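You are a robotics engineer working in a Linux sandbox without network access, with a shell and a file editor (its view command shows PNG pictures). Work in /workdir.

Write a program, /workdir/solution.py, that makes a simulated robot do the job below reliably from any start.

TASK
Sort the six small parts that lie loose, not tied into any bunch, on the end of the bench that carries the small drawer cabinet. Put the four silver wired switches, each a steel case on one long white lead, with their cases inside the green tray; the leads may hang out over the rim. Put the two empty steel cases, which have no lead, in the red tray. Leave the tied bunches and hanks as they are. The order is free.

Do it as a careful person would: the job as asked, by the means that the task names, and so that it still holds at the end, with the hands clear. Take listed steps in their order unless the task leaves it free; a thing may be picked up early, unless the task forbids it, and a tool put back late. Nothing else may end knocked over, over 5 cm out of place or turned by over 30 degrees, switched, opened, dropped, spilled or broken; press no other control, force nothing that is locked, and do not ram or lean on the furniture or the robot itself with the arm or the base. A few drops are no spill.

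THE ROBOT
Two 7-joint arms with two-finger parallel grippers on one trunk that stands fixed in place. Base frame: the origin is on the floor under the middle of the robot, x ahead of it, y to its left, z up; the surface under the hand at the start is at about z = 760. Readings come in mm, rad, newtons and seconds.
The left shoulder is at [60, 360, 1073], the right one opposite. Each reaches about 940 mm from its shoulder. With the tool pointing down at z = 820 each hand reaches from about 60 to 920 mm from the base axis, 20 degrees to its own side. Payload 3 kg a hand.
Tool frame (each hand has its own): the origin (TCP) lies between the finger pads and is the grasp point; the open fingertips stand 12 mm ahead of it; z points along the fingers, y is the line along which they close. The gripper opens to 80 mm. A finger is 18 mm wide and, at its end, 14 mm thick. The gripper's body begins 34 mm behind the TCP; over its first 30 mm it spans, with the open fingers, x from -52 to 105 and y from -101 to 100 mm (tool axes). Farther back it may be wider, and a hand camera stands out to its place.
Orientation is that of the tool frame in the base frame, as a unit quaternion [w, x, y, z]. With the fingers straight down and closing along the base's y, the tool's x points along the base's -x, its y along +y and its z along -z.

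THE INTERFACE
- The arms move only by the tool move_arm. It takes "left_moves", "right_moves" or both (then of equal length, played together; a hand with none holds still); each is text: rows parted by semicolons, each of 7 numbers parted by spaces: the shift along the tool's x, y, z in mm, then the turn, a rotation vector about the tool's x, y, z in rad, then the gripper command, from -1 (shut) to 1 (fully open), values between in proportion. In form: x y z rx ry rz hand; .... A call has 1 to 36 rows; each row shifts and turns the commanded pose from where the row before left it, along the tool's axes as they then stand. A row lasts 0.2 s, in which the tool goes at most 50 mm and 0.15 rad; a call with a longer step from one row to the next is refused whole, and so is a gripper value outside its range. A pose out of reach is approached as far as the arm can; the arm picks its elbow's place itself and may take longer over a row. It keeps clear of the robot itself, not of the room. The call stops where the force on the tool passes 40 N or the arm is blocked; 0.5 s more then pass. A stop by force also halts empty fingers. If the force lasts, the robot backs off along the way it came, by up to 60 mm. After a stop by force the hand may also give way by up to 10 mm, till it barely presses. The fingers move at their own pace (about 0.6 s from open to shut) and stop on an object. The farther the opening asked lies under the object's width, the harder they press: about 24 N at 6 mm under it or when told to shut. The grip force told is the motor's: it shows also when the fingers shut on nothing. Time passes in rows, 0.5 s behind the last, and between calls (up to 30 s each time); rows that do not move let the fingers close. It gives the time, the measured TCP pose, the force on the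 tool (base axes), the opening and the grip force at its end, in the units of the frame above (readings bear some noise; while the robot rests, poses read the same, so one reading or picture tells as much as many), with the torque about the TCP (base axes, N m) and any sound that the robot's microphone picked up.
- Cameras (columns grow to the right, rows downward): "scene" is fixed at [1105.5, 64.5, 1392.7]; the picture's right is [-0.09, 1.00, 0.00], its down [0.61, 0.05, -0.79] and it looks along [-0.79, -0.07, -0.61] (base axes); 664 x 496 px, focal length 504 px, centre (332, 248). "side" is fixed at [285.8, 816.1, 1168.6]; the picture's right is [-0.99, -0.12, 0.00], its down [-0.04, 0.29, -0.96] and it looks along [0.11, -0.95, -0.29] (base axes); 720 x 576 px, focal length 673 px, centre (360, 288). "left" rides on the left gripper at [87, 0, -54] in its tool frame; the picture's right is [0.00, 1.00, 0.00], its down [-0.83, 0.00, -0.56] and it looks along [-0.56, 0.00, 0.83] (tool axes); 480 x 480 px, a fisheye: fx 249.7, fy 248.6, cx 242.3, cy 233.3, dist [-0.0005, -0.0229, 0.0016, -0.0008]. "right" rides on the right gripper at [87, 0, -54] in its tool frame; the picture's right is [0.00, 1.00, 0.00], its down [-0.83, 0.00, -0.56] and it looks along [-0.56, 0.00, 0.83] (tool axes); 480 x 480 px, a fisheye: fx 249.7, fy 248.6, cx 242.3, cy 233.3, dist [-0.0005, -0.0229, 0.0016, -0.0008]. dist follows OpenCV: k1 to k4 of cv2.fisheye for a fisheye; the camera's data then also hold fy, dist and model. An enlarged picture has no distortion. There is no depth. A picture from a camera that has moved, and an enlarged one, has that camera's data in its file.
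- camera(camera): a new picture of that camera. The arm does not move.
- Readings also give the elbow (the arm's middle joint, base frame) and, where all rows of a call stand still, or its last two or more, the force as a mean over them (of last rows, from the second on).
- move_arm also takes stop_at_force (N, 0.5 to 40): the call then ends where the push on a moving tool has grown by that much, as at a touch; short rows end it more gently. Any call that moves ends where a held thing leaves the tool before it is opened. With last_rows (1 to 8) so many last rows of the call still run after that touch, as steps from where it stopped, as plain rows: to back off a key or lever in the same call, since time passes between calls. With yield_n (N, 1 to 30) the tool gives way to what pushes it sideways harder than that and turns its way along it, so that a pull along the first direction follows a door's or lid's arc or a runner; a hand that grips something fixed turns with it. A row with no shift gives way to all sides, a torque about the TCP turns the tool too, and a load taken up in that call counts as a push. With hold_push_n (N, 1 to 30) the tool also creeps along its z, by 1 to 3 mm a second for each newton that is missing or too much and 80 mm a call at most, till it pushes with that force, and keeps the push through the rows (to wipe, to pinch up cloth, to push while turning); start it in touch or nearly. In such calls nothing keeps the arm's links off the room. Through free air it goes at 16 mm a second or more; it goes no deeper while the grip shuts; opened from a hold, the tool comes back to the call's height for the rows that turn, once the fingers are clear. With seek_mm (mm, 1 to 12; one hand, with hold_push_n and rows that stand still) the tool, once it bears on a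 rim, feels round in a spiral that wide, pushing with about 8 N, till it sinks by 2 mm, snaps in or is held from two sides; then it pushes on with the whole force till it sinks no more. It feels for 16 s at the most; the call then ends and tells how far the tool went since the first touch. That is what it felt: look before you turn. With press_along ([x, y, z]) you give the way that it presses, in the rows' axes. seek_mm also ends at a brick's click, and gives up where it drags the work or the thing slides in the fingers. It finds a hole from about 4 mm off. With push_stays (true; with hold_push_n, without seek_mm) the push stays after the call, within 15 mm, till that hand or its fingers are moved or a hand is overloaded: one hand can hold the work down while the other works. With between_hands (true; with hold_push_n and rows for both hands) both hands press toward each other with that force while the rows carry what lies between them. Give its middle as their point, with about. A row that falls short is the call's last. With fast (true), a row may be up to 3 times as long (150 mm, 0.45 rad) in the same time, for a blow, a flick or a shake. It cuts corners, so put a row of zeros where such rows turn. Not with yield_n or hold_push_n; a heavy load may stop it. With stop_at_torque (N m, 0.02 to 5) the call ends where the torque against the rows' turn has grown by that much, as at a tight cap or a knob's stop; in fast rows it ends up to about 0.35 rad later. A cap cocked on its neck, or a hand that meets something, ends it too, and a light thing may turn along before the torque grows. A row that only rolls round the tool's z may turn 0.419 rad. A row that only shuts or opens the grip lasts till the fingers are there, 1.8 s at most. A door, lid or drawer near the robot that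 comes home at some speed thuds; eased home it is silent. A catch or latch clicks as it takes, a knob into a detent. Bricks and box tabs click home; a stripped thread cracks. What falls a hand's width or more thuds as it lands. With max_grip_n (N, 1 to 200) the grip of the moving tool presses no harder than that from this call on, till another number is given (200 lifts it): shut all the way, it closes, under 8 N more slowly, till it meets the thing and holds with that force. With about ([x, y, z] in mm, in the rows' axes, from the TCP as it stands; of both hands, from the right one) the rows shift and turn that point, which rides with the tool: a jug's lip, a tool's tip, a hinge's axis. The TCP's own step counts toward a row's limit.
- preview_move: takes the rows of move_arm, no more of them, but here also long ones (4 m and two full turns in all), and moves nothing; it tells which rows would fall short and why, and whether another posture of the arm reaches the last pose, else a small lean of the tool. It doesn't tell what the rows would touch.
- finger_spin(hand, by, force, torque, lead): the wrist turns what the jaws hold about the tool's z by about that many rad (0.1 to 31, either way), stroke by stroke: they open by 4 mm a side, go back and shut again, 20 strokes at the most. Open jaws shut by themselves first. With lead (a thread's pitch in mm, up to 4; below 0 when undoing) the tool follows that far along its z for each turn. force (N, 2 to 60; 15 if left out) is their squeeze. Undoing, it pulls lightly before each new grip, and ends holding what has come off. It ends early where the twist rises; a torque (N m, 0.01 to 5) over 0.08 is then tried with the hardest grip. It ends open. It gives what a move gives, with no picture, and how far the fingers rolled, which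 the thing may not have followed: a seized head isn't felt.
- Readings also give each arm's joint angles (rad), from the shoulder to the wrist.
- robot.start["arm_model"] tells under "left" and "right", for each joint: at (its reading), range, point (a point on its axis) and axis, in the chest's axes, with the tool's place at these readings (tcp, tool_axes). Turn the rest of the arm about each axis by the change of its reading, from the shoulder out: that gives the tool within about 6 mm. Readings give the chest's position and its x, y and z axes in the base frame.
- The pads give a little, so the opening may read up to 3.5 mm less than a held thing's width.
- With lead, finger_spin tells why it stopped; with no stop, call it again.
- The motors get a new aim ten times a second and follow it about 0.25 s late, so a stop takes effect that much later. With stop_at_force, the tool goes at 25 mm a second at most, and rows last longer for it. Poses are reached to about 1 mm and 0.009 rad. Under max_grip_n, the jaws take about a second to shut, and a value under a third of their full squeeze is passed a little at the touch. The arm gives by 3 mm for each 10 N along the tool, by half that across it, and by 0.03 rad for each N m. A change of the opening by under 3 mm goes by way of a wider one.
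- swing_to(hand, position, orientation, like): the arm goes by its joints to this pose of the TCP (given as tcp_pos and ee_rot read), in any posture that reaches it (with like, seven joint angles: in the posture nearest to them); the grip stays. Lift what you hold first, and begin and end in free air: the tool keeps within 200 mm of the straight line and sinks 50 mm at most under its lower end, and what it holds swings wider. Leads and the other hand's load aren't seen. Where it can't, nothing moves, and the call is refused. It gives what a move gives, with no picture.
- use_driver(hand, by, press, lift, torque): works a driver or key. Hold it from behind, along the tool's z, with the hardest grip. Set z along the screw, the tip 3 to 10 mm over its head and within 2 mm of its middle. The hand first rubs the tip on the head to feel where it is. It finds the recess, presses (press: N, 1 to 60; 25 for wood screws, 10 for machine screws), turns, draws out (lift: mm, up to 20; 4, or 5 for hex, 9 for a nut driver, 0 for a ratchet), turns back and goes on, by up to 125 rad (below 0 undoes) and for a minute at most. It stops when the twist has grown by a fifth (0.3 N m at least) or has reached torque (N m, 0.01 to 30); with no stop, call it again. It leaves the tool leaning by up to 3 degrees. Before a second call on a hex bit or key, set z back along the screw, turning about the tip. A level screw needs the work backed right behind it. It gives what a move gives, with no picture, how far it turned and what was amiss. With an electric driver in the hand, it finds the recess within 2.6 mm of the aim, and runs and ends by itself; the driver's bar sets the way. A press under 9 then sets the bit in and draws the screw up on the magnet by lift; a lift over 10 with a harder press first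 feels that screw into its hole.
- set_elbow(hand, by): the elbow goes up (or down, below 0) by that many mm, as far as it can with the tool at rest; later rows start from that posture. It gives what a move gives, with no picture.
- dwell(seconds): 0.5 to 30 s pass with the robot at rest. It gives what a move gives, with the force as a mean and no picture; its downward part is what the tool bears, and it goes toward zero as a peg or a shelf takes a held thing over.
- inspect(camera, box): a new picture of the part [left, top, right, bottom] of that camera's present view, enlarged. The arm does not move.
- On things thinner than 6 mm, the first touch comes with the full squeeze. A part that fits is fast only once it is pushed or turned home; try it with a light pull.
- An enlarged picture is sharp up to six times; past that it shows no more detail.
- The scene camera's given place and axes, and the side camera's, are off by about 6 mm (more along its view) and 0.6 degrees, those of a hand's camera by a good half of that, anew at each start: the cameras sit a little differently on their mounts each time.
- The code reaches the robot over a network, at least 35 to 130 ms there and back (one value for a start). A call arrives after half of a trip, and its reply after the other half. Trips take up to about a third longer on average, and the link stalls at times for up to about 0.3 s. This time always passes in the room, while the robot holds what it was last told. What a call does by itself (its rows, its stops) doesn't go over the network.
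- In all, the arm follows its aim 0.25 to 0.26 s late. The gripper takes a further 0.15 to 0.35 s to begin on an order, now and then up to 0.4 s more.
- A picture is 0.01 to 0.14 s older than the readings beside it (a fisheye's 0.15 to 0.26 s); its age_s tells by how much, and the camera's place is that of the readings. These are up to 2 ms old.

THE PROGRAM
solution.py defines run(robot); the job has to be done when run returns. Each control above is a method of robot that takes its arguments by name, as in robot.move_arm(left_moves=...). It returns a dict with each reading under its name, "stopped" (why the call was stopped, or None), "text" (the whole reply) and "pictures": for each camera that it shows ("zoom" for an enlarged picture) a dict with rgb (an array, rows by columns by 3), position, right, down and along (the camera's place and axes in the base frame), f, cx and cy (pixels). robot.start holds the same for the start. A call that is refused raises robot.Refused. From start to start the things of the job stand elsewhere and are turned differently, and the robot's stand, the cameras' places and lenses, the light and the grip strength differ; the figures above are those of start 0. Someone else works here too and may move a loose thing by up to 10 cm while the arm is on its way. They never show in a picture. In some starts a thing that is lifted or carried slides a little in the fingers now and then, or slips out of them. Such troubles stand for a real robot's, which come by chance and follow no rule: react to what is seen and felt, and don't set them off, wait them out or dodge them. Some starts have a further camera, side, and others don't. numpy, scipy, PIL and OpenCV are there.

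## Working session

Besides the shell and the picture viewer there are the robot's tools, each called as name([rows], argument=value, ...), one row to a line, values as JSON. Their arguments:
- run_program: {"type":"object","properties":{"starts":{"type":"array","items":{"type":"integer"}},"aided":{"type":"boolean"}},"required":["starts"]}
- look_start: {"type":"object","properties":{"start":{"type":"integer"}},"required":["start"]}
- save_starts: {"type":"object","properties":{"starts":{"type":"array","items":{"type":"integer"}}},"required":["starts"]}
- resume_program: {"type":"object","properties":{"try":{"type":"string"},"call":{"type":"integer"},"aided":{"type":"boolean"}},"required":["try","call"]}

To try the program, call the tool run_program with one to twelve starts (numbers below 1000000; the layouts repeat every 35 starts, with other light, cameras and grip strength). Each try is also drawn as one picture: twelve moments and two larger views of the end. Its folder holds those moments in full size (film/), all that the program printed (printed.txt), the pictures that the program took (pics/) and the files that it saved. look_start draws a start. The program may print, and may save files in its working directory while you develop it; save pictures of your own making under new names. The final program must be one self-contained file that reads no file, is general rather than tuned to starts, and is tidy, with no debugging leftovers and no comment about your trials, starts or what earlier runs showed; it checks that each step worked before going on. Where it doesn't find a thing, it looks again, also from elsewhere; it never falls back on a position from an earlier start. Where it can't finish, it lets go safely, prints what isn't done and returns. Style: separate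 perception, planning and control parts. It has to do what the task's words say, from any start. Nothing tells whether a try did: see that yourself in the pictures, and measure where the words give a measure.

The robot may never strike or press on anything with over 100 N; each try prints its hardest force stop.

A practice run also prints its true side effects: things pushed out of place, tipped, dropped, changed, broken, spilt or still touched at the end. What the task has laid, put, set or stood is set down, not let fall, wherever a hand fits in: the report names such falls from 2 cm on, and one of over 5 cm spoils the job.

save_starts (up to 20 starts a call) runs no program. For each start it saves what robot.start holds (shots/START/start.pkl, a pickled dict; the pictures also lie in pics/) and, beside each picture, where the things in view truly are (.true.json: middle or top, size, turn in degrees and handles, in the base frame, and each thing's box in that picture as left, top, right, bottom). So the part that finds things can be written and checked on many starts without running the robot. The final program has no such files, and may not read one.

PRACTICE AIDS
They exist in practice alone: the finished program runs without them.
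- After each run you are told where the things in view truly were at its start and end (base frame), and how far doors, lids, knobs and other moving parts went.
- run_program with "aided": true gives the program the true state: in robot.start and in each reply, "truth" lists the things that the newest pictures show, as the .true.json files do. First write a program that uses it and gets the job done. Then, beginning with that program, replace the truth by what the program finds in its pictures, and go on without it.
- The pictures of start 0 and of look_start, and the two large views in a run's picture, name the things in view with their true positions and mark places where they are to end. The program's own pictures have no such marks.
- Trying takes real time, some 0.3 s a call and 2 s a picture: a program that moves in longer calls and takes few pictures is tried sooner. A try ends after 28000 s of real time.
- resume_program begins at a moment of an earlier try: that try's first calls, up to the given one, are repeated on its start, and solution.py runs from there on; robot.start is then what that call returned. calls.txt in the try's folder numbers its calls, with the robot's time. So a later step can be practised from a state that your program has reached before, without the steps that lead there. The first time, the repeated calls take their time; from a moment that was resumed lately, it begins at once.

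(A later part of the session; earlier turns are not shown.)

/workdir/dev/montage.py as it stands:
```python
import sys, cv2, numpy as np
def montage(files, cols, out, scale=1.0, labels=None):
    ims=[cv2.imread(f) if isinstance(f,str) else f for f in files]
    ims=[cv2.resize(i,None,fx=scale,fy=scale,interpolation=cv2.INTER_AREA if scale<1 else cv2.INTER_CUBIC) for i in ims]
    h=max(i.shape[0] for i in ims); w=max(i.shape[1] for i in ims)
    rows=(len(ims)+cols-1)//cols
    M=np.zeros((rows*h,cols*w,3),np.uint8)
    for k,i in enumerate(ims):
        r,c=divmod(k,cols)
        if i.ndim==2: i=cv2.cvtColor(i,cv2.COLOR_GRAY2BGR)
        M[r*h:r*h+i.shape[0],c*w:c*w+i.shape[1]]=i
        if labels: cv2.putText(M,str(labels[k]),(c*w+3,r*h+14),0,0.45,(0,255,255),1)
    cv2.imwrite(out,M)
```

View /workdir/view/scene0.png

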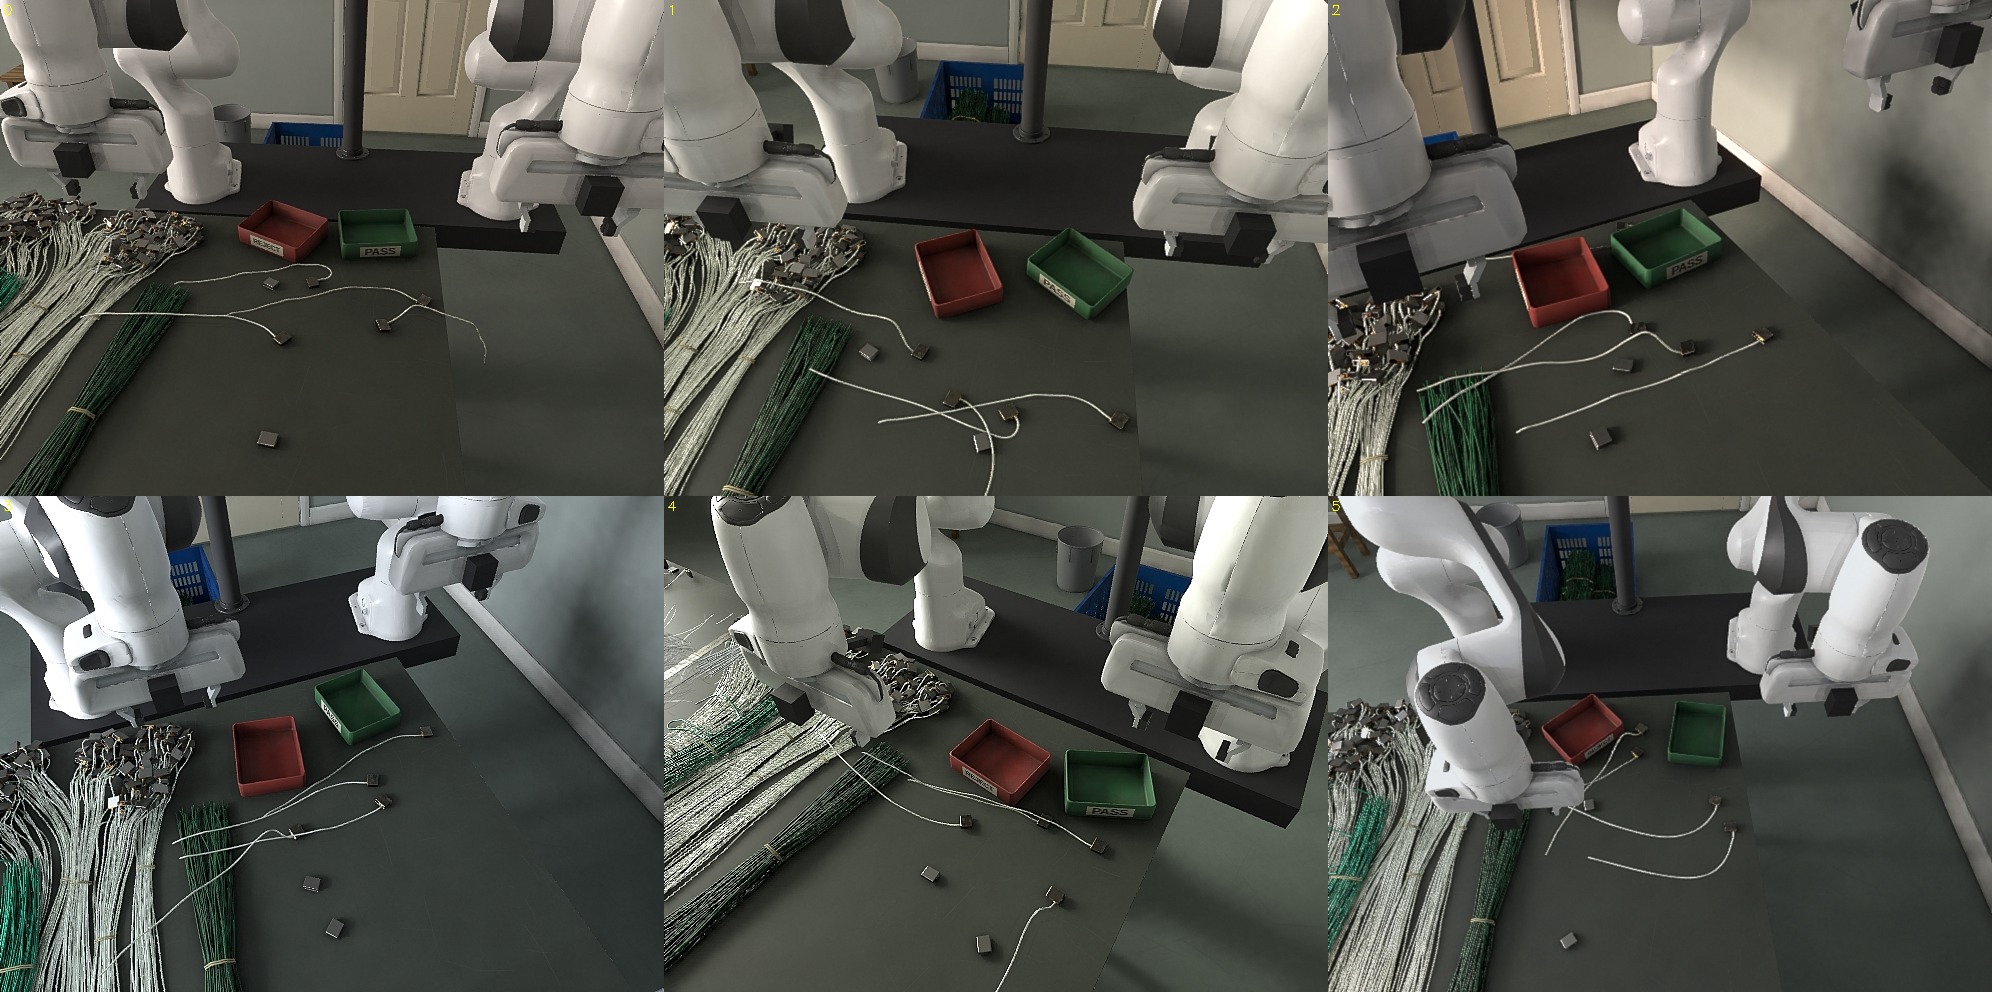

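View /workdir/view/scene1.png

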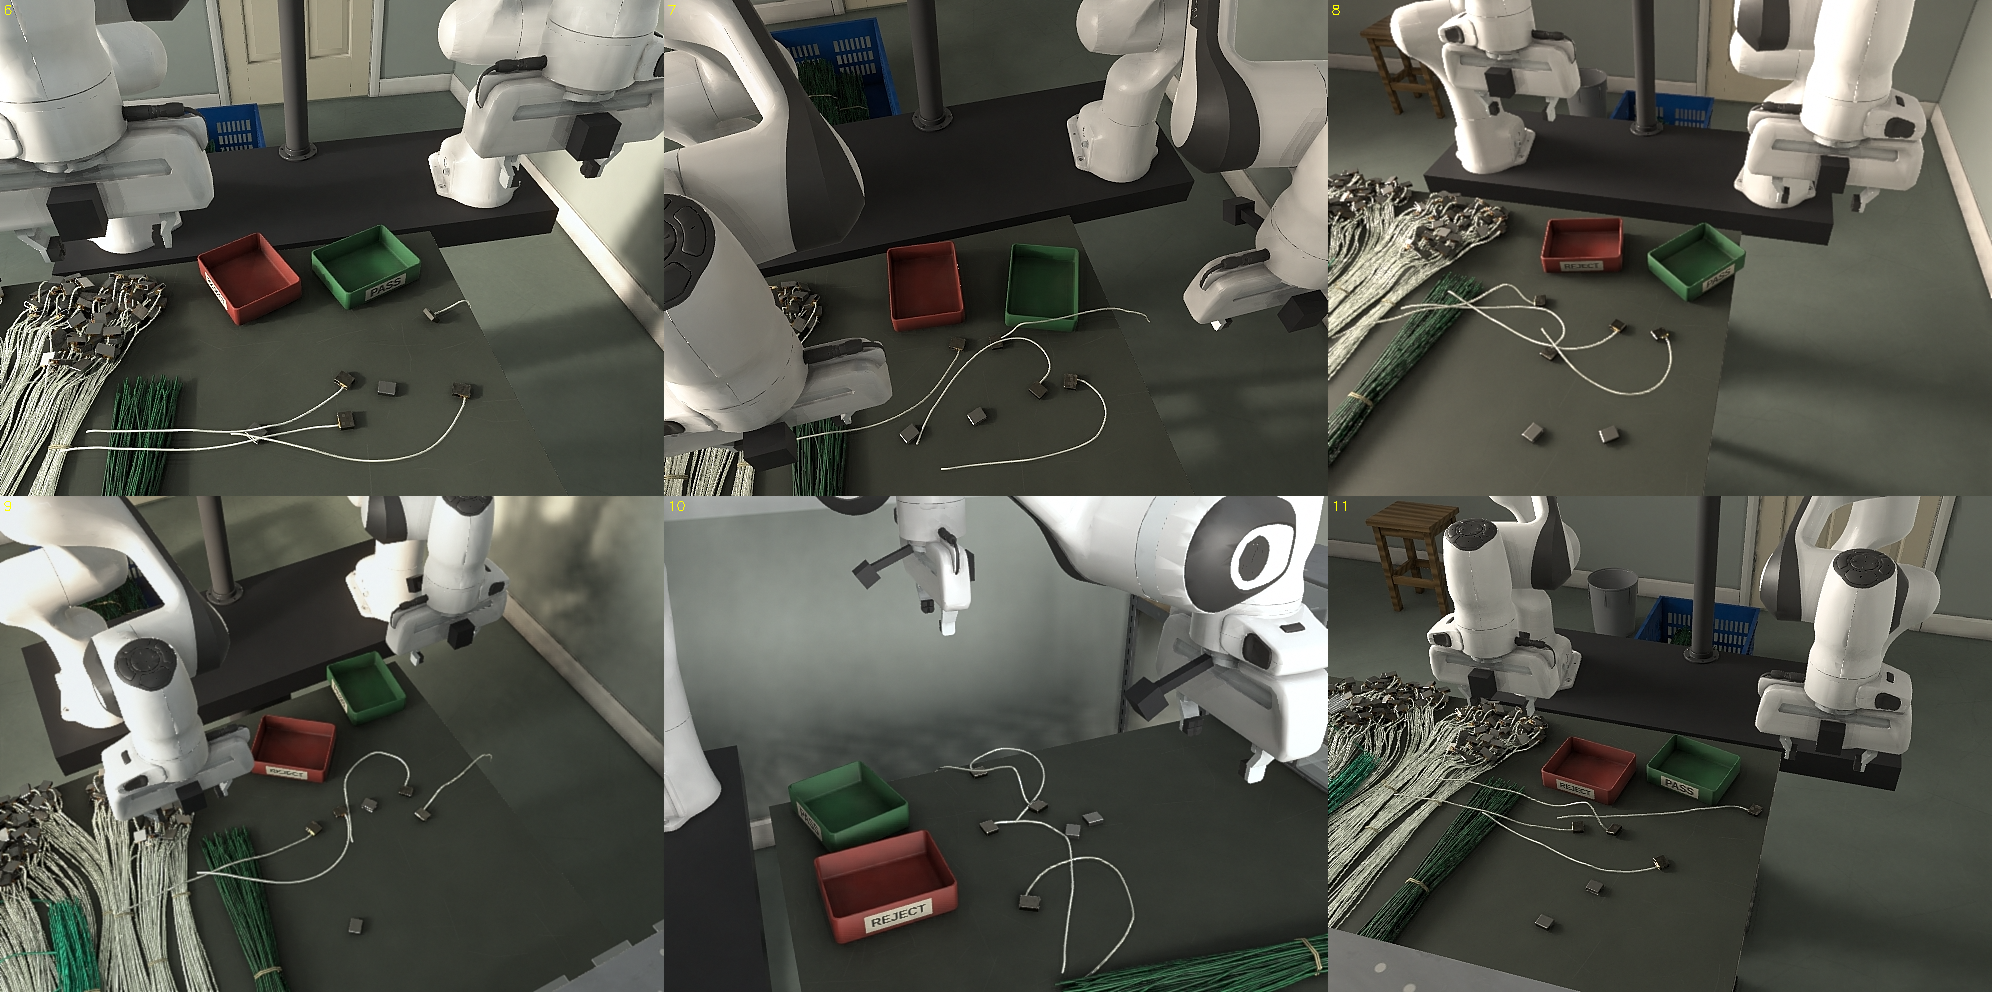

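View /workdir/view/scene2.png

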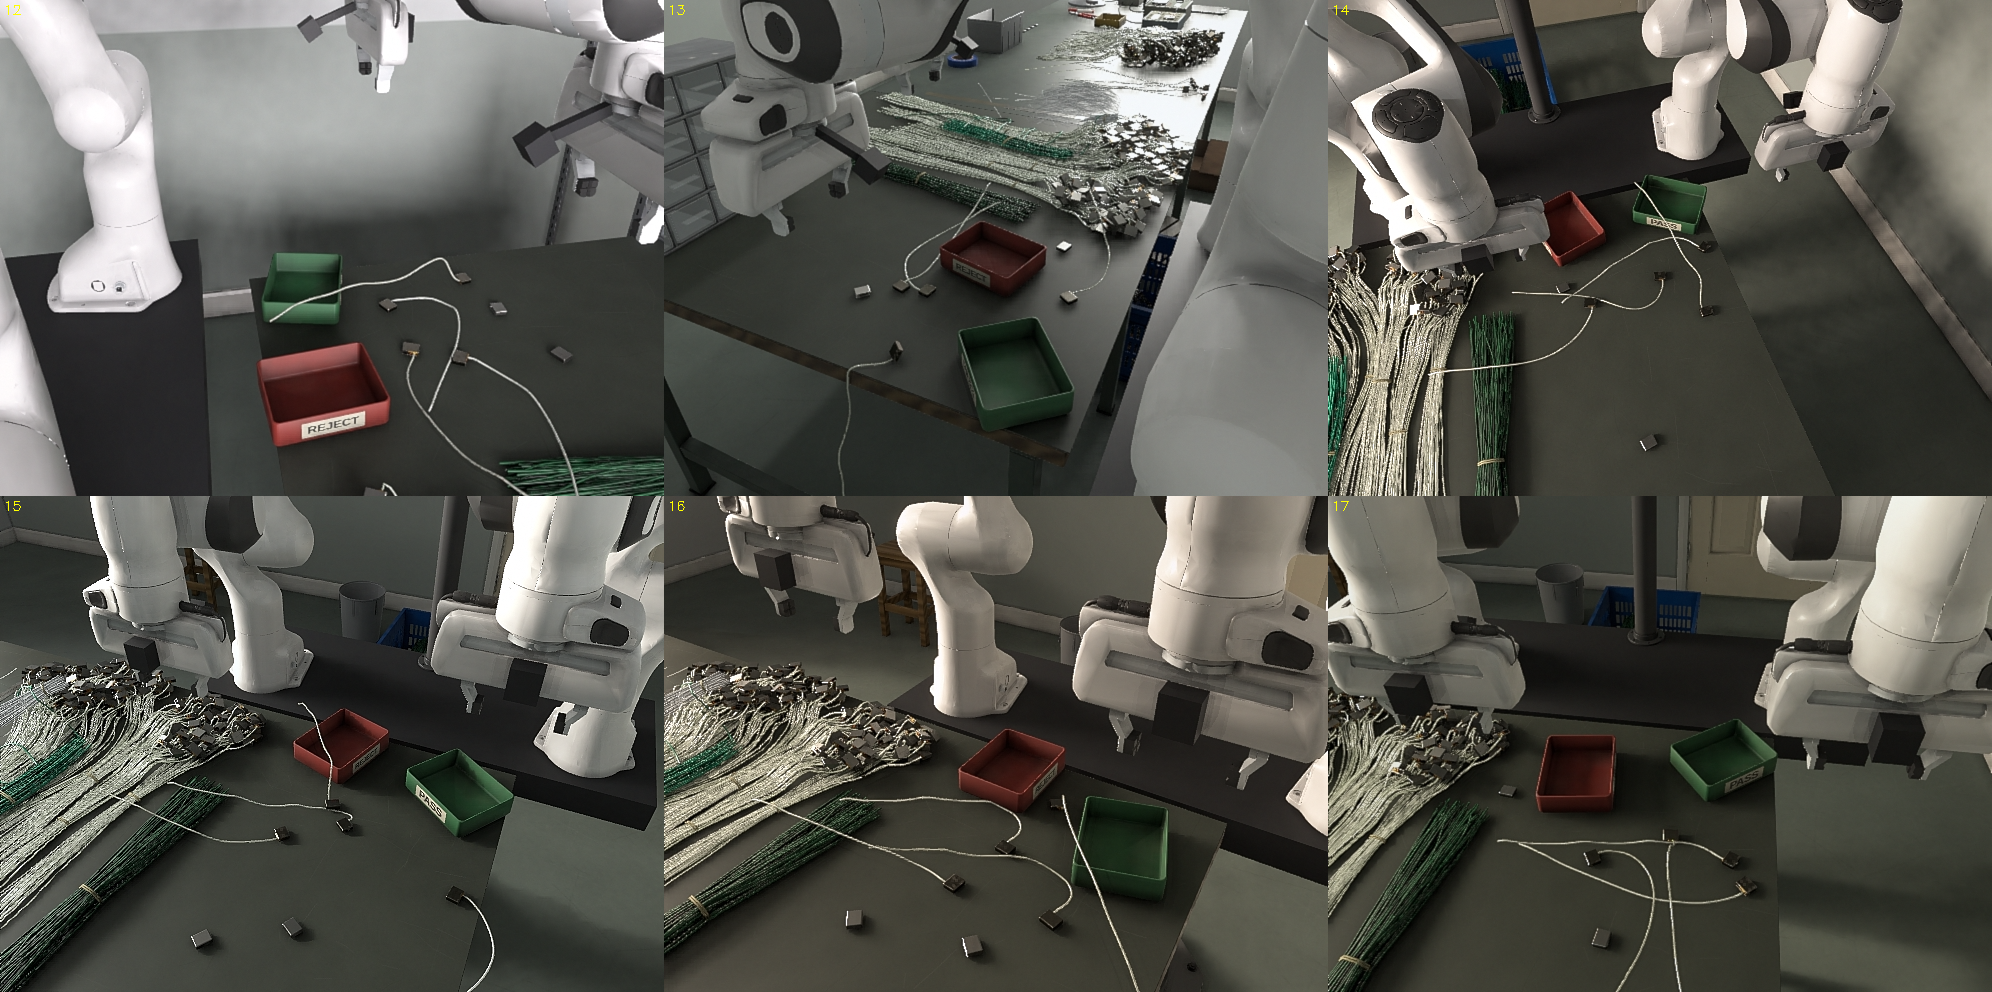

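```bash
cd /workdir; cat > dev/base.py <<'E'
import time, pickle
import numpy as np, cv2
from scipy.spatial.transform import Rotation as Rot

def tool_R(yaw, pitch=0.0):
    return (Rot.from_euler('z', yaw) * Rot.from_euler('y', np.pi + pitch)).as_matrix()

class Arm:
    def __init__(s, robot, side):
        s.robot, s.side, s.grip = robot, side, 1.0
        s.upd(robot.start)
    def upd(s, r):
        s.r = r
        s.p = np.array(r[s.side + '_tcp_pos'], float)
        q = r[s.side + '_ee_rot']
        s.R = Rot.from_quat([q[1], q[2], q[3], q[0]]).as_matrix()
        s.width = r[s.side + '_width']; s.force = np.array(r[s.side + '_wrist_force'])
        return r
    def rows(s, p, R, step, grip):
        d = np.array(p, float) - s.p
        rv = Rot.from_matrix(s.R.T @ R).as_rotvec()
        n = int(max(1, np.ceil(np.linalg.norm(d) / step), np.ceil(np.linalg.norm(rv) / 0.14)))
        n = min(n, 36)
        out = []
        for k in range(n):
            Rk = s.R @ Rot.from_rotvec(rv * k / n).as_matrix()
            out.append(' '.join('%.4f' % v for v in [*(Rk.T @ d / n), *(rv / n), grip]))
        return ';'.join(out)
    def go(s, p=None, R=None, step=45, width=None, **kw):
        if width is not None: s.grip = width / 40 - 1
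        rows = s.rows(s.p if p is None else p, s.R if R is None else R, step, s.grip)
        r = s.upd(s.robot.move_arm(**{s.side + '_moves': rows}, **kw))
        print(s.side, 'go', None if p is None else np.round(p, 1), '->', s.p, 'w', s.width, 'F', s.force, r['stopped'], 't', r['t'], list(r['pictures']))
        return r
def project(c, P):
    d = np.atleast_2d(P) - c['position']
    x, y, z = d @ c['right'], d @ c['down'], d @ c['along']
    if c.get('model') == 'fisheye':
        r = np.hypot(x, y) + 1e-9; th = np.arctan2(r, z); k = c['dist']
        td = th * (1 + k[0] * th**2 + k[1] * th**4 + k[2] * th**6 + k[3] * th**8)
        return np.stack([c['cx'] + c['f'] * td * x / r, c['cy'] + c['fy'] * td * y / r], -1)
    return np.stack([c['cx'] + c['f'] * x / z, c['cy'] + c.get('fy', c['f']) * y / z], -1)
E
cat > dev/e1.py <<'E'
def run(robot):
    L, R = Arm(robot, 'left'), Arm(robot, 'right')
    truth = robot.start['truth']
    print(type(truth), str(truth)[:300])
    things = truth['things'] if isinstance(truth, dict) else truth
    R.go([450, -450, 1100])
    r = L.go([560, 20, 1100], tool_R(0))
    print(r['text'])
    r = robot.camera(camera='left'); print(r['text']); print(r.keys())
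    for box in ([100, 0, 380, 280], [0, 0, 480, 480], [200, 60, 280, 140], [100, 20, 380, 160]):
        t0 = time.time()
        r = robot.inspect(camera='left', box=box)
        print(box, time.time() - t0, r['text'][:600], {k: (v if k != 'rgb' else v.shape) for k, v in r['pictures']['zoom'].items()})
    for t in things:
        if t['name'] in ('wired switch', 'steel case'):
            c = np.array(t['centre'])
            L.go(c + [40, 0, 110], tool_R(0))
            r = robot.camera(camera='left')
            u, v = project(r['pictures']['left'], c)[0]
            r = robot.inspect(camera='left', box=[int(u - 50), int(v - 50), int(u + 50), int(v + 50)])
    r = robot.inspect(camera='scene', box=[200, 200, 460, 400])
    print({k: (v if k != 'rgb' else v.shape) for k, v in r['pictures']['zoom'].items()})
E
cat dev/base.py dev/e1.py > solution.py
```

```text
(no output)
```

run_program(starts=[0], aided=true)

```text
start 0: the program ran to its end; ended at 17 s after 26 calls; force stops 0; side effects: none; picture: runs/002_start0/film.png
truly, at the start (base frame, mm): steel case middle [415.0, -118.0, 764.0], turned -118.0 degrees; red parts tray top [267.0, -118.0, 763.0], turned -115.0 degrees; steel case middle [731.0, -63.0, 764.0], turned 84.0 degrees; wired switch middle [406.0, -41.0, 764.0], turned 20.0 degrees; green parts tray top [260.0, 74.0, 763.0], turned 99.0 degrees; wired switch middle [548.0, -74.0, 764.0], turned 140.0 degrees; wired switch middle [437.0, 164.0, 764.0], turned 150.0 degrees; wired switch middle [506.0, 91.0, 766.0], turned 21.0 degrees; switch lead middle [523.0, -254.0, 771.0]; long switch bunch middle [607.0, -392.0, 780.0], turned -90.0 degrees; thin green wire hank middle [721.0, -337.0, 772.0], turned -90.0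 degrees; long switch bunch middle [704.0, -458.0, 786.0], turned -90.0 degrees; long switch bunch middle [599.0, -499.0, 779.0], turned -90.0 degrees; switch lead middle [387.0, -137.0, 762.0]; switch lead middle [448.0, 226.0, 713.0]; long switch bunch middle [574.0, -582.0, 777.0], turned -90.0 degrees
truly, at the end (base frame, mm): steel case middle [415.0, -118.0, 764.0], turned -118.0 degrees; red parts tray top [267.0, -118.0, 763.0], turned -115.0 degrees; steel case middle [731.0, -63.0, 764.0], turned 84.0 degrees; wired switch middle [406.0, -41.0, 764.0], turned 20.0 degrees; green parts tray top [260.0, 74.0, 763.0], turned 99.0 degrees; wired switch middle [548.0, -74.0, 764.0], turned 140.0 degrees; wired switch middle [437.0, 164.0, 764.0], turned 150.0 degrees; wired switch middle [506.0, 91.0, 766.0], turned 21.0 degrees; switch lead middle [442.0, -14.0, 763.0]; switch lead middle [448.0, 226.0, 713.0]; switch lead middle [387.0, -137.0, 762.0]; parts tray middle [260.0, 74.0, 780.0], turned 99.0 degrees; long switch bunch middle [599.0, -499.0, 779.0], turned -90.0 degrees; long switch bunch middle [607.0, -392.0, 780.0], turned -90.0 degrees; long switch bunch middle [574.0, -582.0, 777.0], turned -90.0 degrees; switch lead middle [523.0, -254.0, 771.0]
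truly, parts that move: third third small parts cabinet drawer slides from 0 (shut) to 125 (open) mm: 0 at the start, 0 to 0 on the way, 0 at the end; second third small parts cabinet drawer slides from 0 (shut) to 125 (open) mm: 0 at the start, 0 to 0 on the way, 0 at the end; bottom third small parts cabinet drawer slides from 0 (shut) to 125 (open) mm: 0 at the start, 0 to 0 on the way, 0 at the end; third right small parts cabinet drawer slides from 0 (shut) to 125 (open) mm: 0 at the start, 0 to 0 on the way, 0 at the end; second right small parts cabinet drawer slides from 0 (shut) to 125 (open) mm: 0 at the start, 0 to 0 on the way, 0 at the end
: [-0.079, -0.482, -0.133, 2.477, -0.068, 1.143, -0.169]
right_elbow: [-14.4, -364.5, 1390.2]
left joints allow a turn about the tool's z of: [4.363, -1.396]
chest position: [0.1, 0.2, 1073.1]
chest axes: [[1.0, 0.0, 0.0], [0.0, 1.0, -0.0002], [0.0, 0.0002, 1.0]]
taken
dict_keys(['stopped', 'text', 'taken', 'truth', 'pictures'])
[100, 0, 380, 280] 0.600623369216919 0.45 times; it has an f, cx and cy of its own {'position': array([ 472.7,   19.3, 1153.2]), 'right': array([3.0e-04, 1.0e+00, 1.7e-03]), 'down': array([ 0.8267, -0.0012,  0.5626]), 'along': array([ 0.5626,  0.0013, -0.8267]), 'f': 111.9, 'cx': 239.8, 'cy': 239.8, 'age_s': 0.202, 'rgb': (480, 480, 3)}
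[0, 0, 480, 480] 0.5203595161437988 0.45 times; it has an f, cx and cy of its own {'position': array([ 472.5,   19.2, 1153.2]), 'right': array([5.0e-04, 1.0e+00, 1.3e-03]), 'down': array([ 0.8267, -0.0012,  0.5626]), 'along': array([ 5.626e-01,  8.000e-04, -8.267e-01]), 'f': 111.9, 'cx': 239.8, 'cy': 239.8, 'age_s': 0.172, 'rgb': (480, 480, 3)}
[200, 60, 280, 140] 0.559276819229126 4.17 times; it has an f, cx and cy of its own {'position': array([ 472.5,   19.4, 1153.2]), 'right': array([6.e-04, 1.e+00, 9.e-04]), 'down': array([ 0.8266, -0.0011,  0.5627]), 'along': array([ 5.627e-01,  3.000e-04, -8.266e-01]), 'f': 1040.6, 'cx': 252.0, 'cy': 890.2, 'age_s': 0.199, 'rgb': (480, 480, 3)}
[100, 20, 380, 160] 0.4683852195739746 1.00 times; it has an f, cx and cy of its own {'position': array([ 472.5,   19.7, 1153.2]), 'right': array([6.e-04, 1.e+00, 6.e-04]), 'down': array([ 0.8265, -0.0009,  0.5629]), 'along': array([ 5.629e-01,  1.000e-04, -8.265e-01]), 'f': 249.0, 'cx': 245.8, 'cy': 462.8, 'age_s': 0.183, 'rgb': (480, 480, 3)}
left go [ 455. -118.  874.] -> [ 455.  -119.1  875.1] w 79.9 F [ 0.3  0.5 -0.3] None t 5.8 []
left go [771. -63. 874.] -> [745.  -67.5 873.4] w 79.9 F [ 0.3 -0.1 -0.2] None t 8.3 []
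left go [446. -41. 874.] -> [446.5 -41.6 874.5] w 79.9 F [0.2 0.8 0.8] None t 11.8 []
left go [588. -74. 874.] -> [588.5 -72.8 873.7] w 79.9 F [0.6 0.  0.3] None t 13.4 []
left go [477. 164. 874.] -> [475.2 162.9 872.9] w 79.9 F [-0.3 -0.2 -1.2] None t 15.2 []
left go [546.  91. 876.] -> [546.9  92.3 876.7] w 79.9 F [-0.2  0.9 -0.1] None t 17.2 []
{'position': array([1105.5,   64.5, 1392.7]), 'right': array([-0.0893,  0.996 ,  0.    ]), 'down': array([ 0.6052,  0.0542, -0.7942]), 'along': array([-0.791 , -0.0709, -0.6076]), 'f': 1250.0, 'cx': 337.0, 'cy': 119.0, 'age_s': 0.064, 'rgb': (496, 664, 3)}
```

```bash
cd /workdir; ls runs/*; ls runs/002_start0/pics; head -50 runs/002_start0/printed.txt | cut -c1-400; cat runs/002_start0/calls.txt | cut -c1-150; python3 -c "
import sys,glob; sys.path.insert(0,'dev')
from montage import *
f=sorted(glob.glob('runs/002_start0/pics/*.png'))
f=[x for x in f if '000_' not in x]
z=[x for x in f if 'zoom' in x]
montage([f[0]]+z[:4]+z[4:10]+[f[5]],4,'view/a.png',1)
"
```

```text
calls.txt
film
film.png
pics
printed.txt
solution.py
000_left.json
000_left.png
000_right.json
000_right.png
000_scene.json
000_scene.png
000_side.json
000_side.png
003_left.json
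003_left.png
004_zoom.json
004_zoom.png
005_zoom.json
005_zoom.png
006_zoom.json
006_zoom.png
007_zoom.json
007_zoom.png
010_left.json
010_left.png
011_zoom.json
011_zoom.png
013_left.json
013_left.png
014_zoom.json
014_zoom.png
017_left.json
017_left.png
018_zoom.json
018_zoom.png
020_left.json
020_left.png
021_zoom.json
021_zoom.png
023_left.json
023_left.png
024_zoom.json
024_zoom.png
027_left.json
027_left.png
028_zoom.json
028_zoom.png
029_zoom.json
029_zoom.png
<class 'list'> [{'name': 'steel case', 'centre': [415.0, -118.0, 764.0], 'size': [24.0, 19.0, 8.0], 'yaw': -118.0, 'tilt': 0, 'foot_top_z': [760.0, 768.0]}, {'name': 'red parts tray', 'top': [267.0, -118.0, 763.0], 'size': [136.0, 106.0], 'yaw': -115.0}, {'name': 'steel case', 'centre': [731.0, -63.0, 764.0], 'siz
right go [ 450 -450 1100] -> [ 448.9 -450.3 1100. ] w 79.8 F [-0.2  0.   0.2] None t 1.6 []
left go [ 560   20 1100] -> [ 559.    19.9 1099.4] w 79.9 F [-0.3  0.4  0.3] None t 3.5 []
t: 3.5
left_tcp_pos: [559.0, 19.9, 1099.4]
left_ee_rot: [0.0, -0.001, 1.0, 0.002]
left_wrist_force: [-0.3, 0.4, 0.3]
left_ft_torque: [-0.04, 0.01, 0.01]
left_width: 79.9
left_finger_force: 0.2
left_joint angles: [0.339, 0.157, 0.278, 1.799, -0.049, 1.192, 0.634]
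left_elbow: [173.2, 295.8, 1371.8]
right_tcp_pos: [449.4, -449.5, 1099.9]
right_ee_rot: [0.0, 0.0, 1.0, 0.0]
right_wrist_force: [-0.2, -0.2, 0.3]
right_ft_torque: [0.02, -0.01, -0.03]
right_width: 79.8
right_finger_force: 0.0
right_joint angles: [-0.079, -0.482, -0.133, 2.477, -0.068, 1.143, -0.169]
right_elbow: [-14.4, -364.5, 1390.2]
left joints allow a turn about the tool's z of: [4.363, -1.396]
chest position: [0.1, 0.2, 1073.1]
chest axes: [[1.0, 0.0, 0.0], [0.0, 1.0, -0.0002], [0.0, 0.0002, 1.0]]
taken
dict_keys(['stopped', 'text', 'taken', 'truth', 'pictures'])
[100, 0, 380, 280] 0.600623369216919 0.45 times; it has an f, cx and cy of its own {'position': array([ 472.7,   19.3, 1153.2]), 'right': array([3.0e-04, 1.0e+00, 1.7e-03]), 'down': array([ 0.8267, -0.0012,  0.5626]), 'along': array([ 0.5626,  0.0013, -0.8267]), 'f': 111.9, 'cx': 239.8, 'cy': 239.8, 'age_s': 0.202, 'rgb': (480, 480, 3)}
[0, 0, 480, 480] 0.5203595161437988 0.45 times; it has an f, cx and cy of its own {'position': array([ 472.5,   19.2, 1153.2]), 'right': array([5.0e-04, 1.0e+00, 1.3e-03]), 'down': array([ 0.8267, -0.0012,  0.5626]), 'along': array([ 5.626e-01,  8.000e-04, -8.267e-01]), 'f': 111.9, 'cx': 239.8, 'cy': 239.8, 'age_s': 0.172, 'rgb': (480, 480, 3)}
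[200, 60, 280, 140] 0.559276819229126 4.17 times; it has an f, cx and cy of its own {'position': array([ 472.5,   19.4, 1153.2]), 'right': array([6.e-04, 1.e+00, 9.e-04]), 'down': array([ 0.8266, -0.0011,  0.5627]), 'along': array([ 5.627e-01,  3.000e-04, -8.266e-01]), 'f': 1040.6, 'cx': 252.0, 'cy': 890.2, 'age_s': 0.199, 'rgb': (480, 480, 3)}
[100, 20, 380, 160] 0.4683852195739746 1.00 times; it has an f, cx and cy of its own {'position': array([ 472.5,   19.7, 1153.2]), 'right': array([6.e-04, 1.e+00, 6.e-04]), 'down': array([ 0.8265, -0.0009,  0.5629]), 'along': array([ 5.629e-01,  1.000e-04, -8.265e-01]), 'f': 249.0, 'cx': 245.8, 'cy': 462.8, 'age_s': 0.183, 'rgb': (480, 480, 3)}
left go [ 455. -118.  874.] -> [ 455.  -119.1  875.1] w 79.9 F [ 0.3  0.5 -0.3] None t 5.8 []
left go [771. -63. 874.] -> [745.  -67.5 873.4] w 79.9 F [ 0.3 -0.1 -0.2] None t 8.3 []
left go [446. -41. 874.] -> [446.5 -41.6 874.5] w 79.9 F [0.2 0.8 0.8] None t 11.8 []
left go [588. -74. 874.] -> [588.5 -72.8 873.7] w 79.9 F [0.6 0.  0.3] None t 13.4 []
left go [477. 164. 874.] -> [475.2 162.9 872.9] w 79.9 F [-0.3 -0.2 -1.2] None t 15.2 []
left go [546.  91. 876.] -> [546.9  92.3 876.7] w 79.9 F [-0.2  0.9 -0.1] None t 17.2 []
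{'position': array([1105.5,   64.5, 1392.7]), 'right': array([-0.0893,  0.996 ,  0.    ]), 'down': array([ 0.6052,  0.0542, -0.7942]), 'along': array([-0.791 , -0.0709, -0.6076]), 'f': 1250.0, 'cx': 337.0, 'cy': 119.0, 'age_s': 0.064, 'rgb': (496, 664, 3)}
1 1.6 s move_arm
2 3.5 s move_arm
3 3.6 s camera
4 3.6 s inspect
5 3.7 s inspect
6 3.8 s inspect
7 3.8 s inspect
8 5.8 s move_arm
9 5.8 s camera
10 5.9 s inspect
11 8.3 s move_arm
12 8.4 s camera
13 8.4 s inspect
14 11.8 s move_arm
15 11.8 s camera
16 11.9 s inspect
17 13.4 s move_arm
18 13.4 s camera
19 13.5 s inspect
20 15.2 s move_arm
21 15.3 s camera
22 15.3 s inspect
23 17.2 s move_arm
24 17.3 s camera
25 17.4 s inspect
26 17.4 s inspect
```

View /workdir/view/a.png

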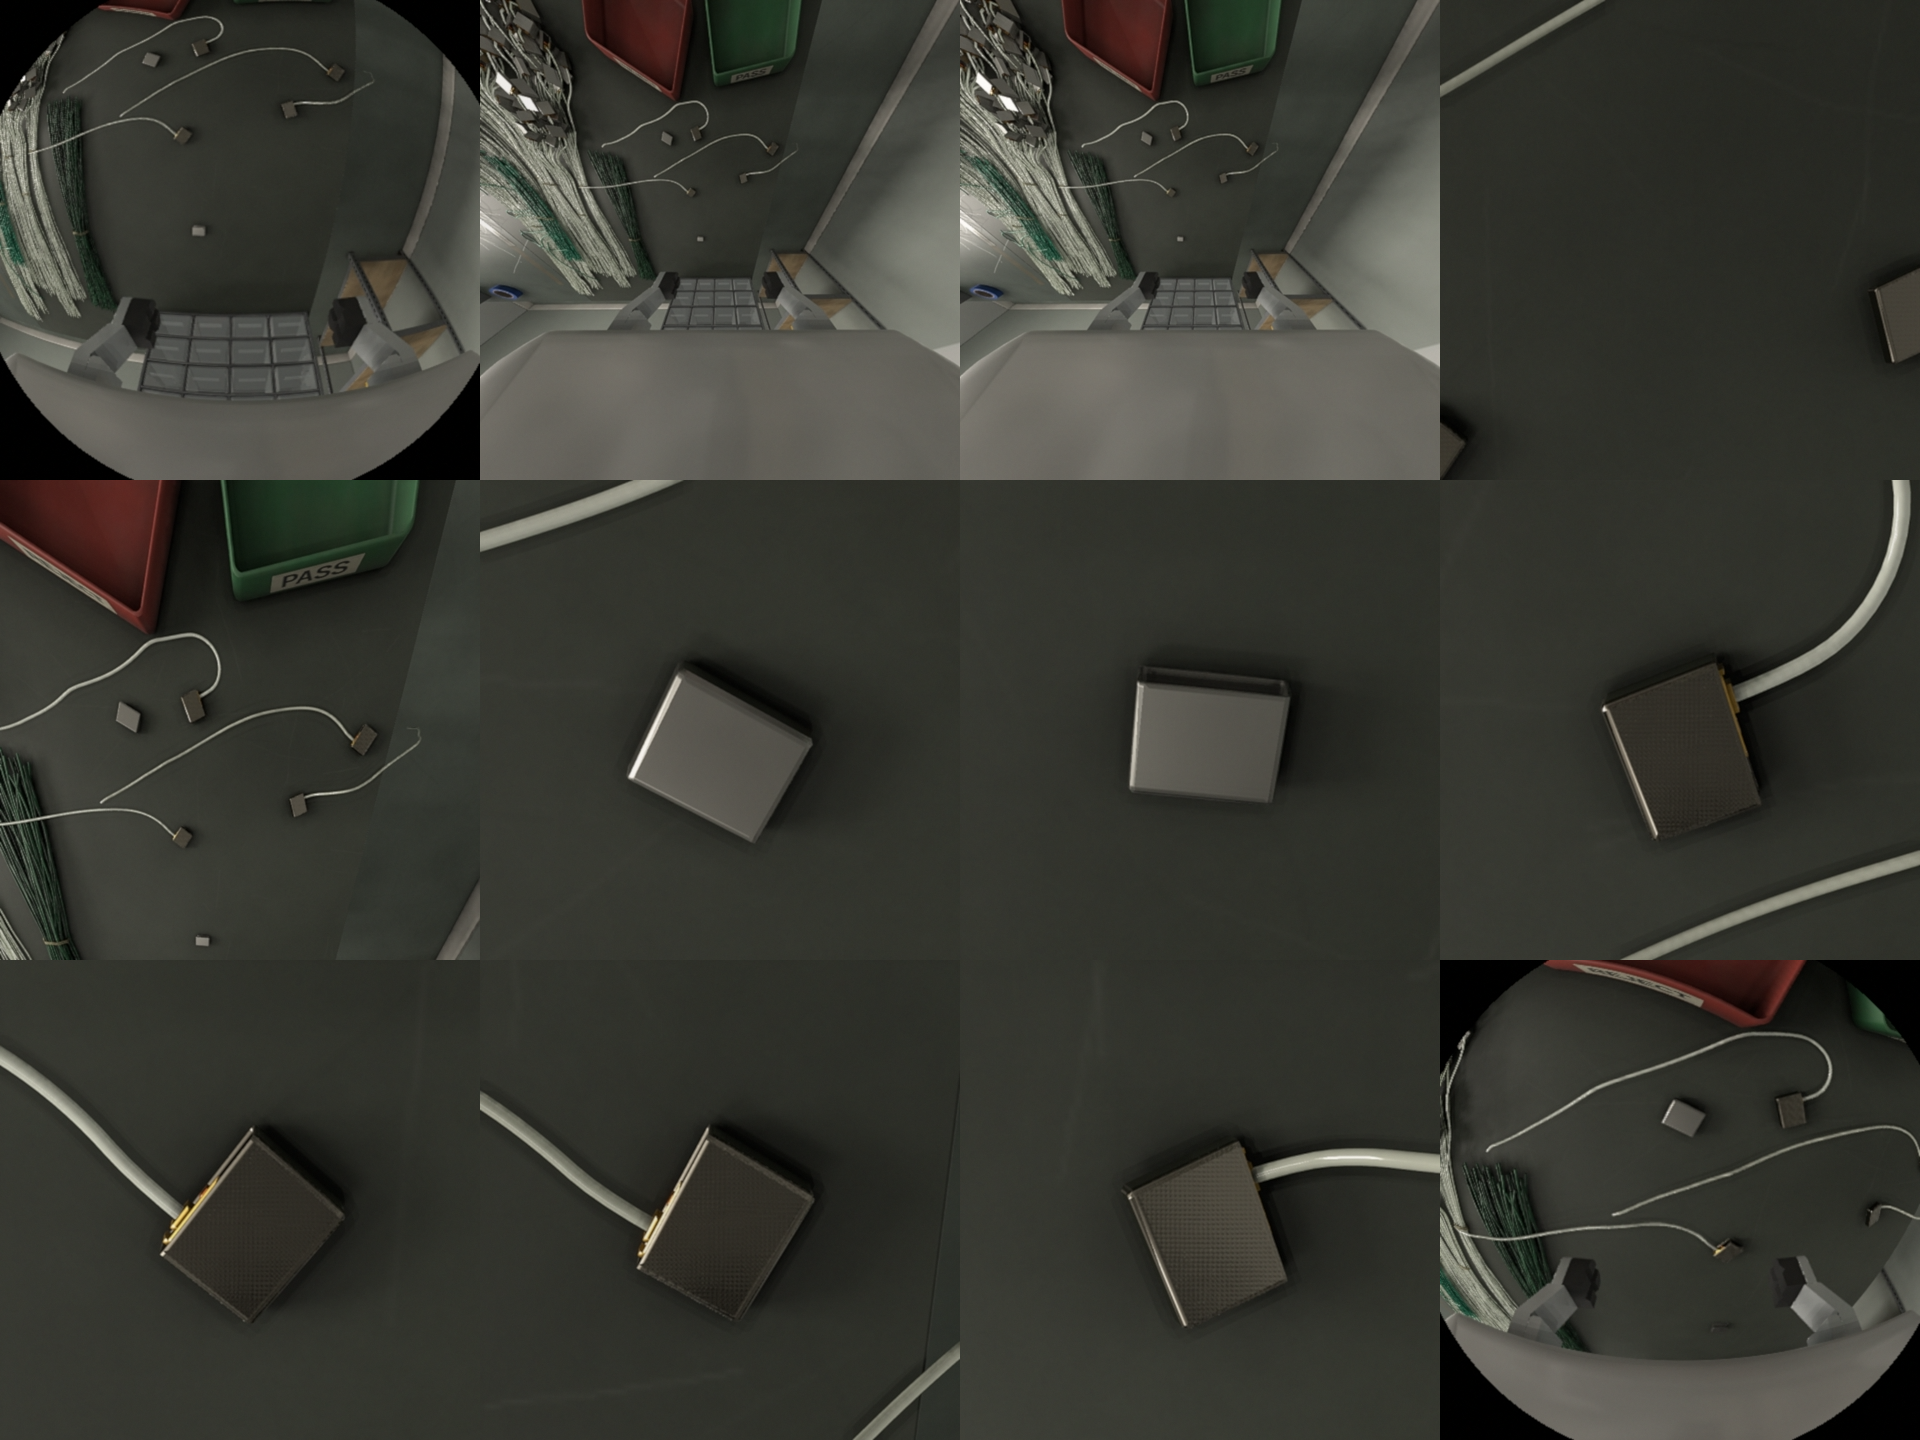

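```bash
cd /workdir; cat > dev/e2.py <<'E'
def wrap(a): return (a + np.pi) % (2 * np.pi) - np.pi
def show(robot, cam='scene'):
    r = robot.camera(camera=cam)
    for t in r['truth']:
        if t['name'] in ('wired switch', 'steel case'): print('     ', t['name'], t['centre'], t['yaw'], t['tilt'])
    return r['truth']
def run(robot):
    L, R = Arm(robot, 'left'), Arm(robot, 'right')
    things = robot.start['truth']
    R.go([300, -520, 1100])
    green = [t for t in things if t['name'] == 'green parts tray'][0]
    g = np.array(green['top']); gy = np.radians(green['yaw'])
    sw = sorted([t for t in things if t['name'] == 'wired switch'], key=lambda t: -t['centre'][1])
    if np.sin(gy) < 0: gy += np.pi
    u = np.array([np.cos(gy), np.sin(gy), 0]); v = np.array([-u[1], u[0], 0])
    slots = [(g - 40 * u + 20 * v, gy), (g + 40 * u - 20 * v, gy + np.pi), (g - 35 * u - 20 * v, gy + np.pi / 2), (g + 20 * u + 25 * v, gy - np.pi / 2)]
    for t, (sp, sd) in zip(sw, slots):
        now = [x for x in show(robot) if x['name'] == 'wired switch']
        t = min(now + [dict(t, far=1)], key=lambda x: np.linalg.norm(np.array(x['centre']) - t['centre']) + 30 * x.get('far', 0))
        c = np.array(t['centre']); lead = np.radians(t['yaw'] + 90)
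        az0 = np.arctan2(c[1] - 360, c[0] - 60); az1 = np.arctan2(sp[1] - 360, sp[0] - 60)
        opts = []
        for k in range(-4, 4):
            for m in (-1, 0, 1):
                y0 = lead + k * np.pi; d = wrap(sd - lead) + 2 * np.pi * m
                if -3.5 < y0 - az0 < 1.9 and -3.5 < y0 + d - az1 < 1.9: opts.append((abs(d) + 0.01 * abs(y0), y0, d))
        _, y0, d = min(opts)
        print('switch', c, np.degrees([lead, sd, y0, d]))
        cur = getattr(L, 'yaw', 0.0)
        L.go([c[0], c[1], 870], tool_R((cur + y0) / 2), width=36)
        L.go([c[0], c[1], 800], tool_R(y0))
        L.go([c[0], c[1], 768], tool_R(y0), step=5, stop_at_force=3)
        L.go([c[0], c[1], 773.5], tool_R(y0))
        L.go(width=0)
        L.go([c[0], c[1], 830], tool_R(y0), step=15)
        robot.camera(camera='left'); robot.camera(camera='side')
        L.go([(c[0] + sp[0]) / 2, (c[1] + sp[1]) / 2, 830], tool_R(y0 + d / 2), step=20)
        L.go([sp[0], sp[1], 830], tool_R(y0 + d), step=20); L.yaw = y0 + d
        robot.camera(camera='side')
        L.go([sp[0], sp[1], 775], tool_R(y0 + d), step=5, stop_at_force=3)
        L.go(width=32)
        L.go([sp[0], sp[1], 900], tool_R(y0 + d), step=15)
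        show(robot, 'side')
    L.go([400, 300, 1050])
    robot.dwell(seconds=10)
    show(robot)
E
cat dev/base.py dev/e2.py > solution.py
```

```text
(no output)
```

run_program(starts=[0], aided=true)

```text
start 0: the program crashed; ended at 23 s after 18 calls; force stops 0; side effects: none; picture: runs/003_start0/film.png
truly, at the start (base frame, mm): steel case middle [415.0, -118.0, 764.0], turned -118.0 degrees; red parts tray top [267.0, -118.0, 763.0], turned -115.0 degrees; steel case middle [731.0, -63.0, 764.0], turned 84.0 degrees; wired switch middle [406.0, -41.0, 764.0], turned 20.0 degrees; green parts tray top [260.0, 74.0, 763.0], turned 99.0 degrees; wired switch middle [548.0, -74.0, 764.0], turned 140.0 degrees; wired switch middle [437.0, 164.0, 764.0], turned 150.0 degrees; wired switch middle [506.0, 91.0, 766.0], turned 21.0 degrees; switch lead middle [523.0, -254.0, 771.0]; long switch bunch middle [607.0, -392.0, 780.0], turned -90.0 degrees; thin green wire hank middle [721.0, -337.0, 772.0], turned -90.0 degrees; long switch bunch middle [704.0, -458.0, 786.0], turned -90.0 degrees; long switch bunch middle [599.0, -499.0, 779.0], turned -90.0 degrees; switch lead middle [387.0, -137.0, 762.0]; switch lead middle [448.0, 226.0, 713.0]; long switch bunch middle [574.0, -582.0, 777.0], turned -90.0 degrees
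truly, at the end (base frame, mm): steel case middle [415.0, -118.0, 764.0], turned -117.0 degrees; red parts tray top [267.0, -118.0, 763.0], turned -115.0 degrees; steel case middle [731.0, -63.0, 764.0], turned 84.0 degrees; wired switch middle [406.0, -41.0, 764.0], turned 20.0 degrees; green parts tray top [255.0, 72.0, 763.0], turned 97.0 degrees; wired switch middle [548.0, -74.0, 764.0], turned 140.0 degrees; wired switch middle [278.0, 67.0, 771.0], turned 48.0 degrees; wired switch middle [506.0, 91.0, 766.0], turned 21.0 degrees; switch lead middle [237.0, 22.0, 793.0]; parts tray middle [255.0, 72.0, 780.0], turned 97.0 degrees; parts tray middle [267.0, -118.0, 780.0], turned -115.0 degrees; switch lead middle [387.0, -137.0, 762.0]; switch lead middle [448.0, 226.0, 713.0]; green cord middle [417.0, -720.0, 810.0]; long switch bunch middle [574.0, -582.0, 777.0], turned -90.0 degrees; white sleeve bunch middle [439.0, -746.0, 817.0], turned -76.0 degrees
, -63.0, 764.0] 84.0 0
      wired switch [406.0, -41.0, 764.0] 20.0 1
      wired switch [548.0, -74.0, 764.0] 140.0 1
      wired switch [437.0, 164.0, 764.0] 150.0 0
      wired switch [506.0, 91.0, 766.0] 21.0 16
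switch [437. 164. 764.] [ 240.   99.   60. -141.]
left go [437. 164. 870.] -> [435.9 163.9 869. ] w 35.2 F [-0.4  0.3  0.3] None t 4.2 []
left go [437. 164. 800.] -> [437.6 163.6 800. ] w 35.2 F [-0.2 -0.4  0. ] None t 5.5 []
left go [437. 164. 768.] -> [438.1 164.4 772.3] w 35.2 F [-1.  -0.3  0.9] stopped in row 7 (left hand): the force on the tool changed by as much as was asked; the commanded pose now lies on the row's line, as far along as the tool got t 7.7 []
left go [437.  164.  773.5] -> [436.9 164.  773.3] w 35.2 F [-0.4 -0.6 -0.6] None t 8.4 []
left go None -> [437.  164.  773.2] w 23.4 F [0.2 0.8 0.8] None t 9.6 []
left go [437. 164. 830.] -> [436.3 163.7 830.7] w 23.4 F [ 0.3 -0.1  0.4] None t 10.9 []
left go [341.8  97.7 830. ] -> [341.9  97.8 829.7] w 23.4 F [ 0.6 -0.2 -0.2] None t 13.4 []
left go [246.5  31.4 830. ] -> [245.6  31.7 829.7] w 23.5 F [-0.1  0.3  0.1] None t 15.8 []
left go [246.5  31.4 775. ] -> [246.   32.2 777. ] w 23.5 F [-0.6  0.2  0.6] stopped in row 11 (left hand): the force on the tool changed by as much as was asked; the commanded pose now lies on the row's line, as far along as the tool got t 18.9 []
left go None -> [246.7  32.3 777. ] w 32.5 F [ 0.4 -0.9  0. ] None t 20.0 []
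left go [246.5  31.4 900. ] -> [246.5  30.  900.5] w 32.5 F [0.6 0.  0.3] None t 22.4 []
      steel case [415.0, -118.0, 764.0] -117.0 0
      steel case [731.0, -63.0, 764.0] 84.0 0
      wired switch [406.0, -41.0, 764.0] 20.0 1
      wired switch [548.0, -74.0, 764.0] 140.0 1
      wired switch [278.0, 66.0, 771.0] 47.0 16
      wired switch [506.0, 91.0, 766.0] 21.0 16
      steel case [415.0, -118.0, 764.0] -117.0 0
      steel case [731.0, -63.0, 764.0] 84.0 0
      wired switch [406.0, -41.0, 764.0] 20.0 1
      wired switch [548.0, -74.0, 764.0] 140.0 1
      wired switch [278.0, 66.0, 771.0] 48.0 16
      wired switch [506.0, 91.0, 766.0] 21.0 16
Traceback (most recent call last):
  File "solution.py", line 69, in run
    _, y0, d = min(opts)
               ~~~^^^^^^
ValueError: min() iterable argument is empty
```

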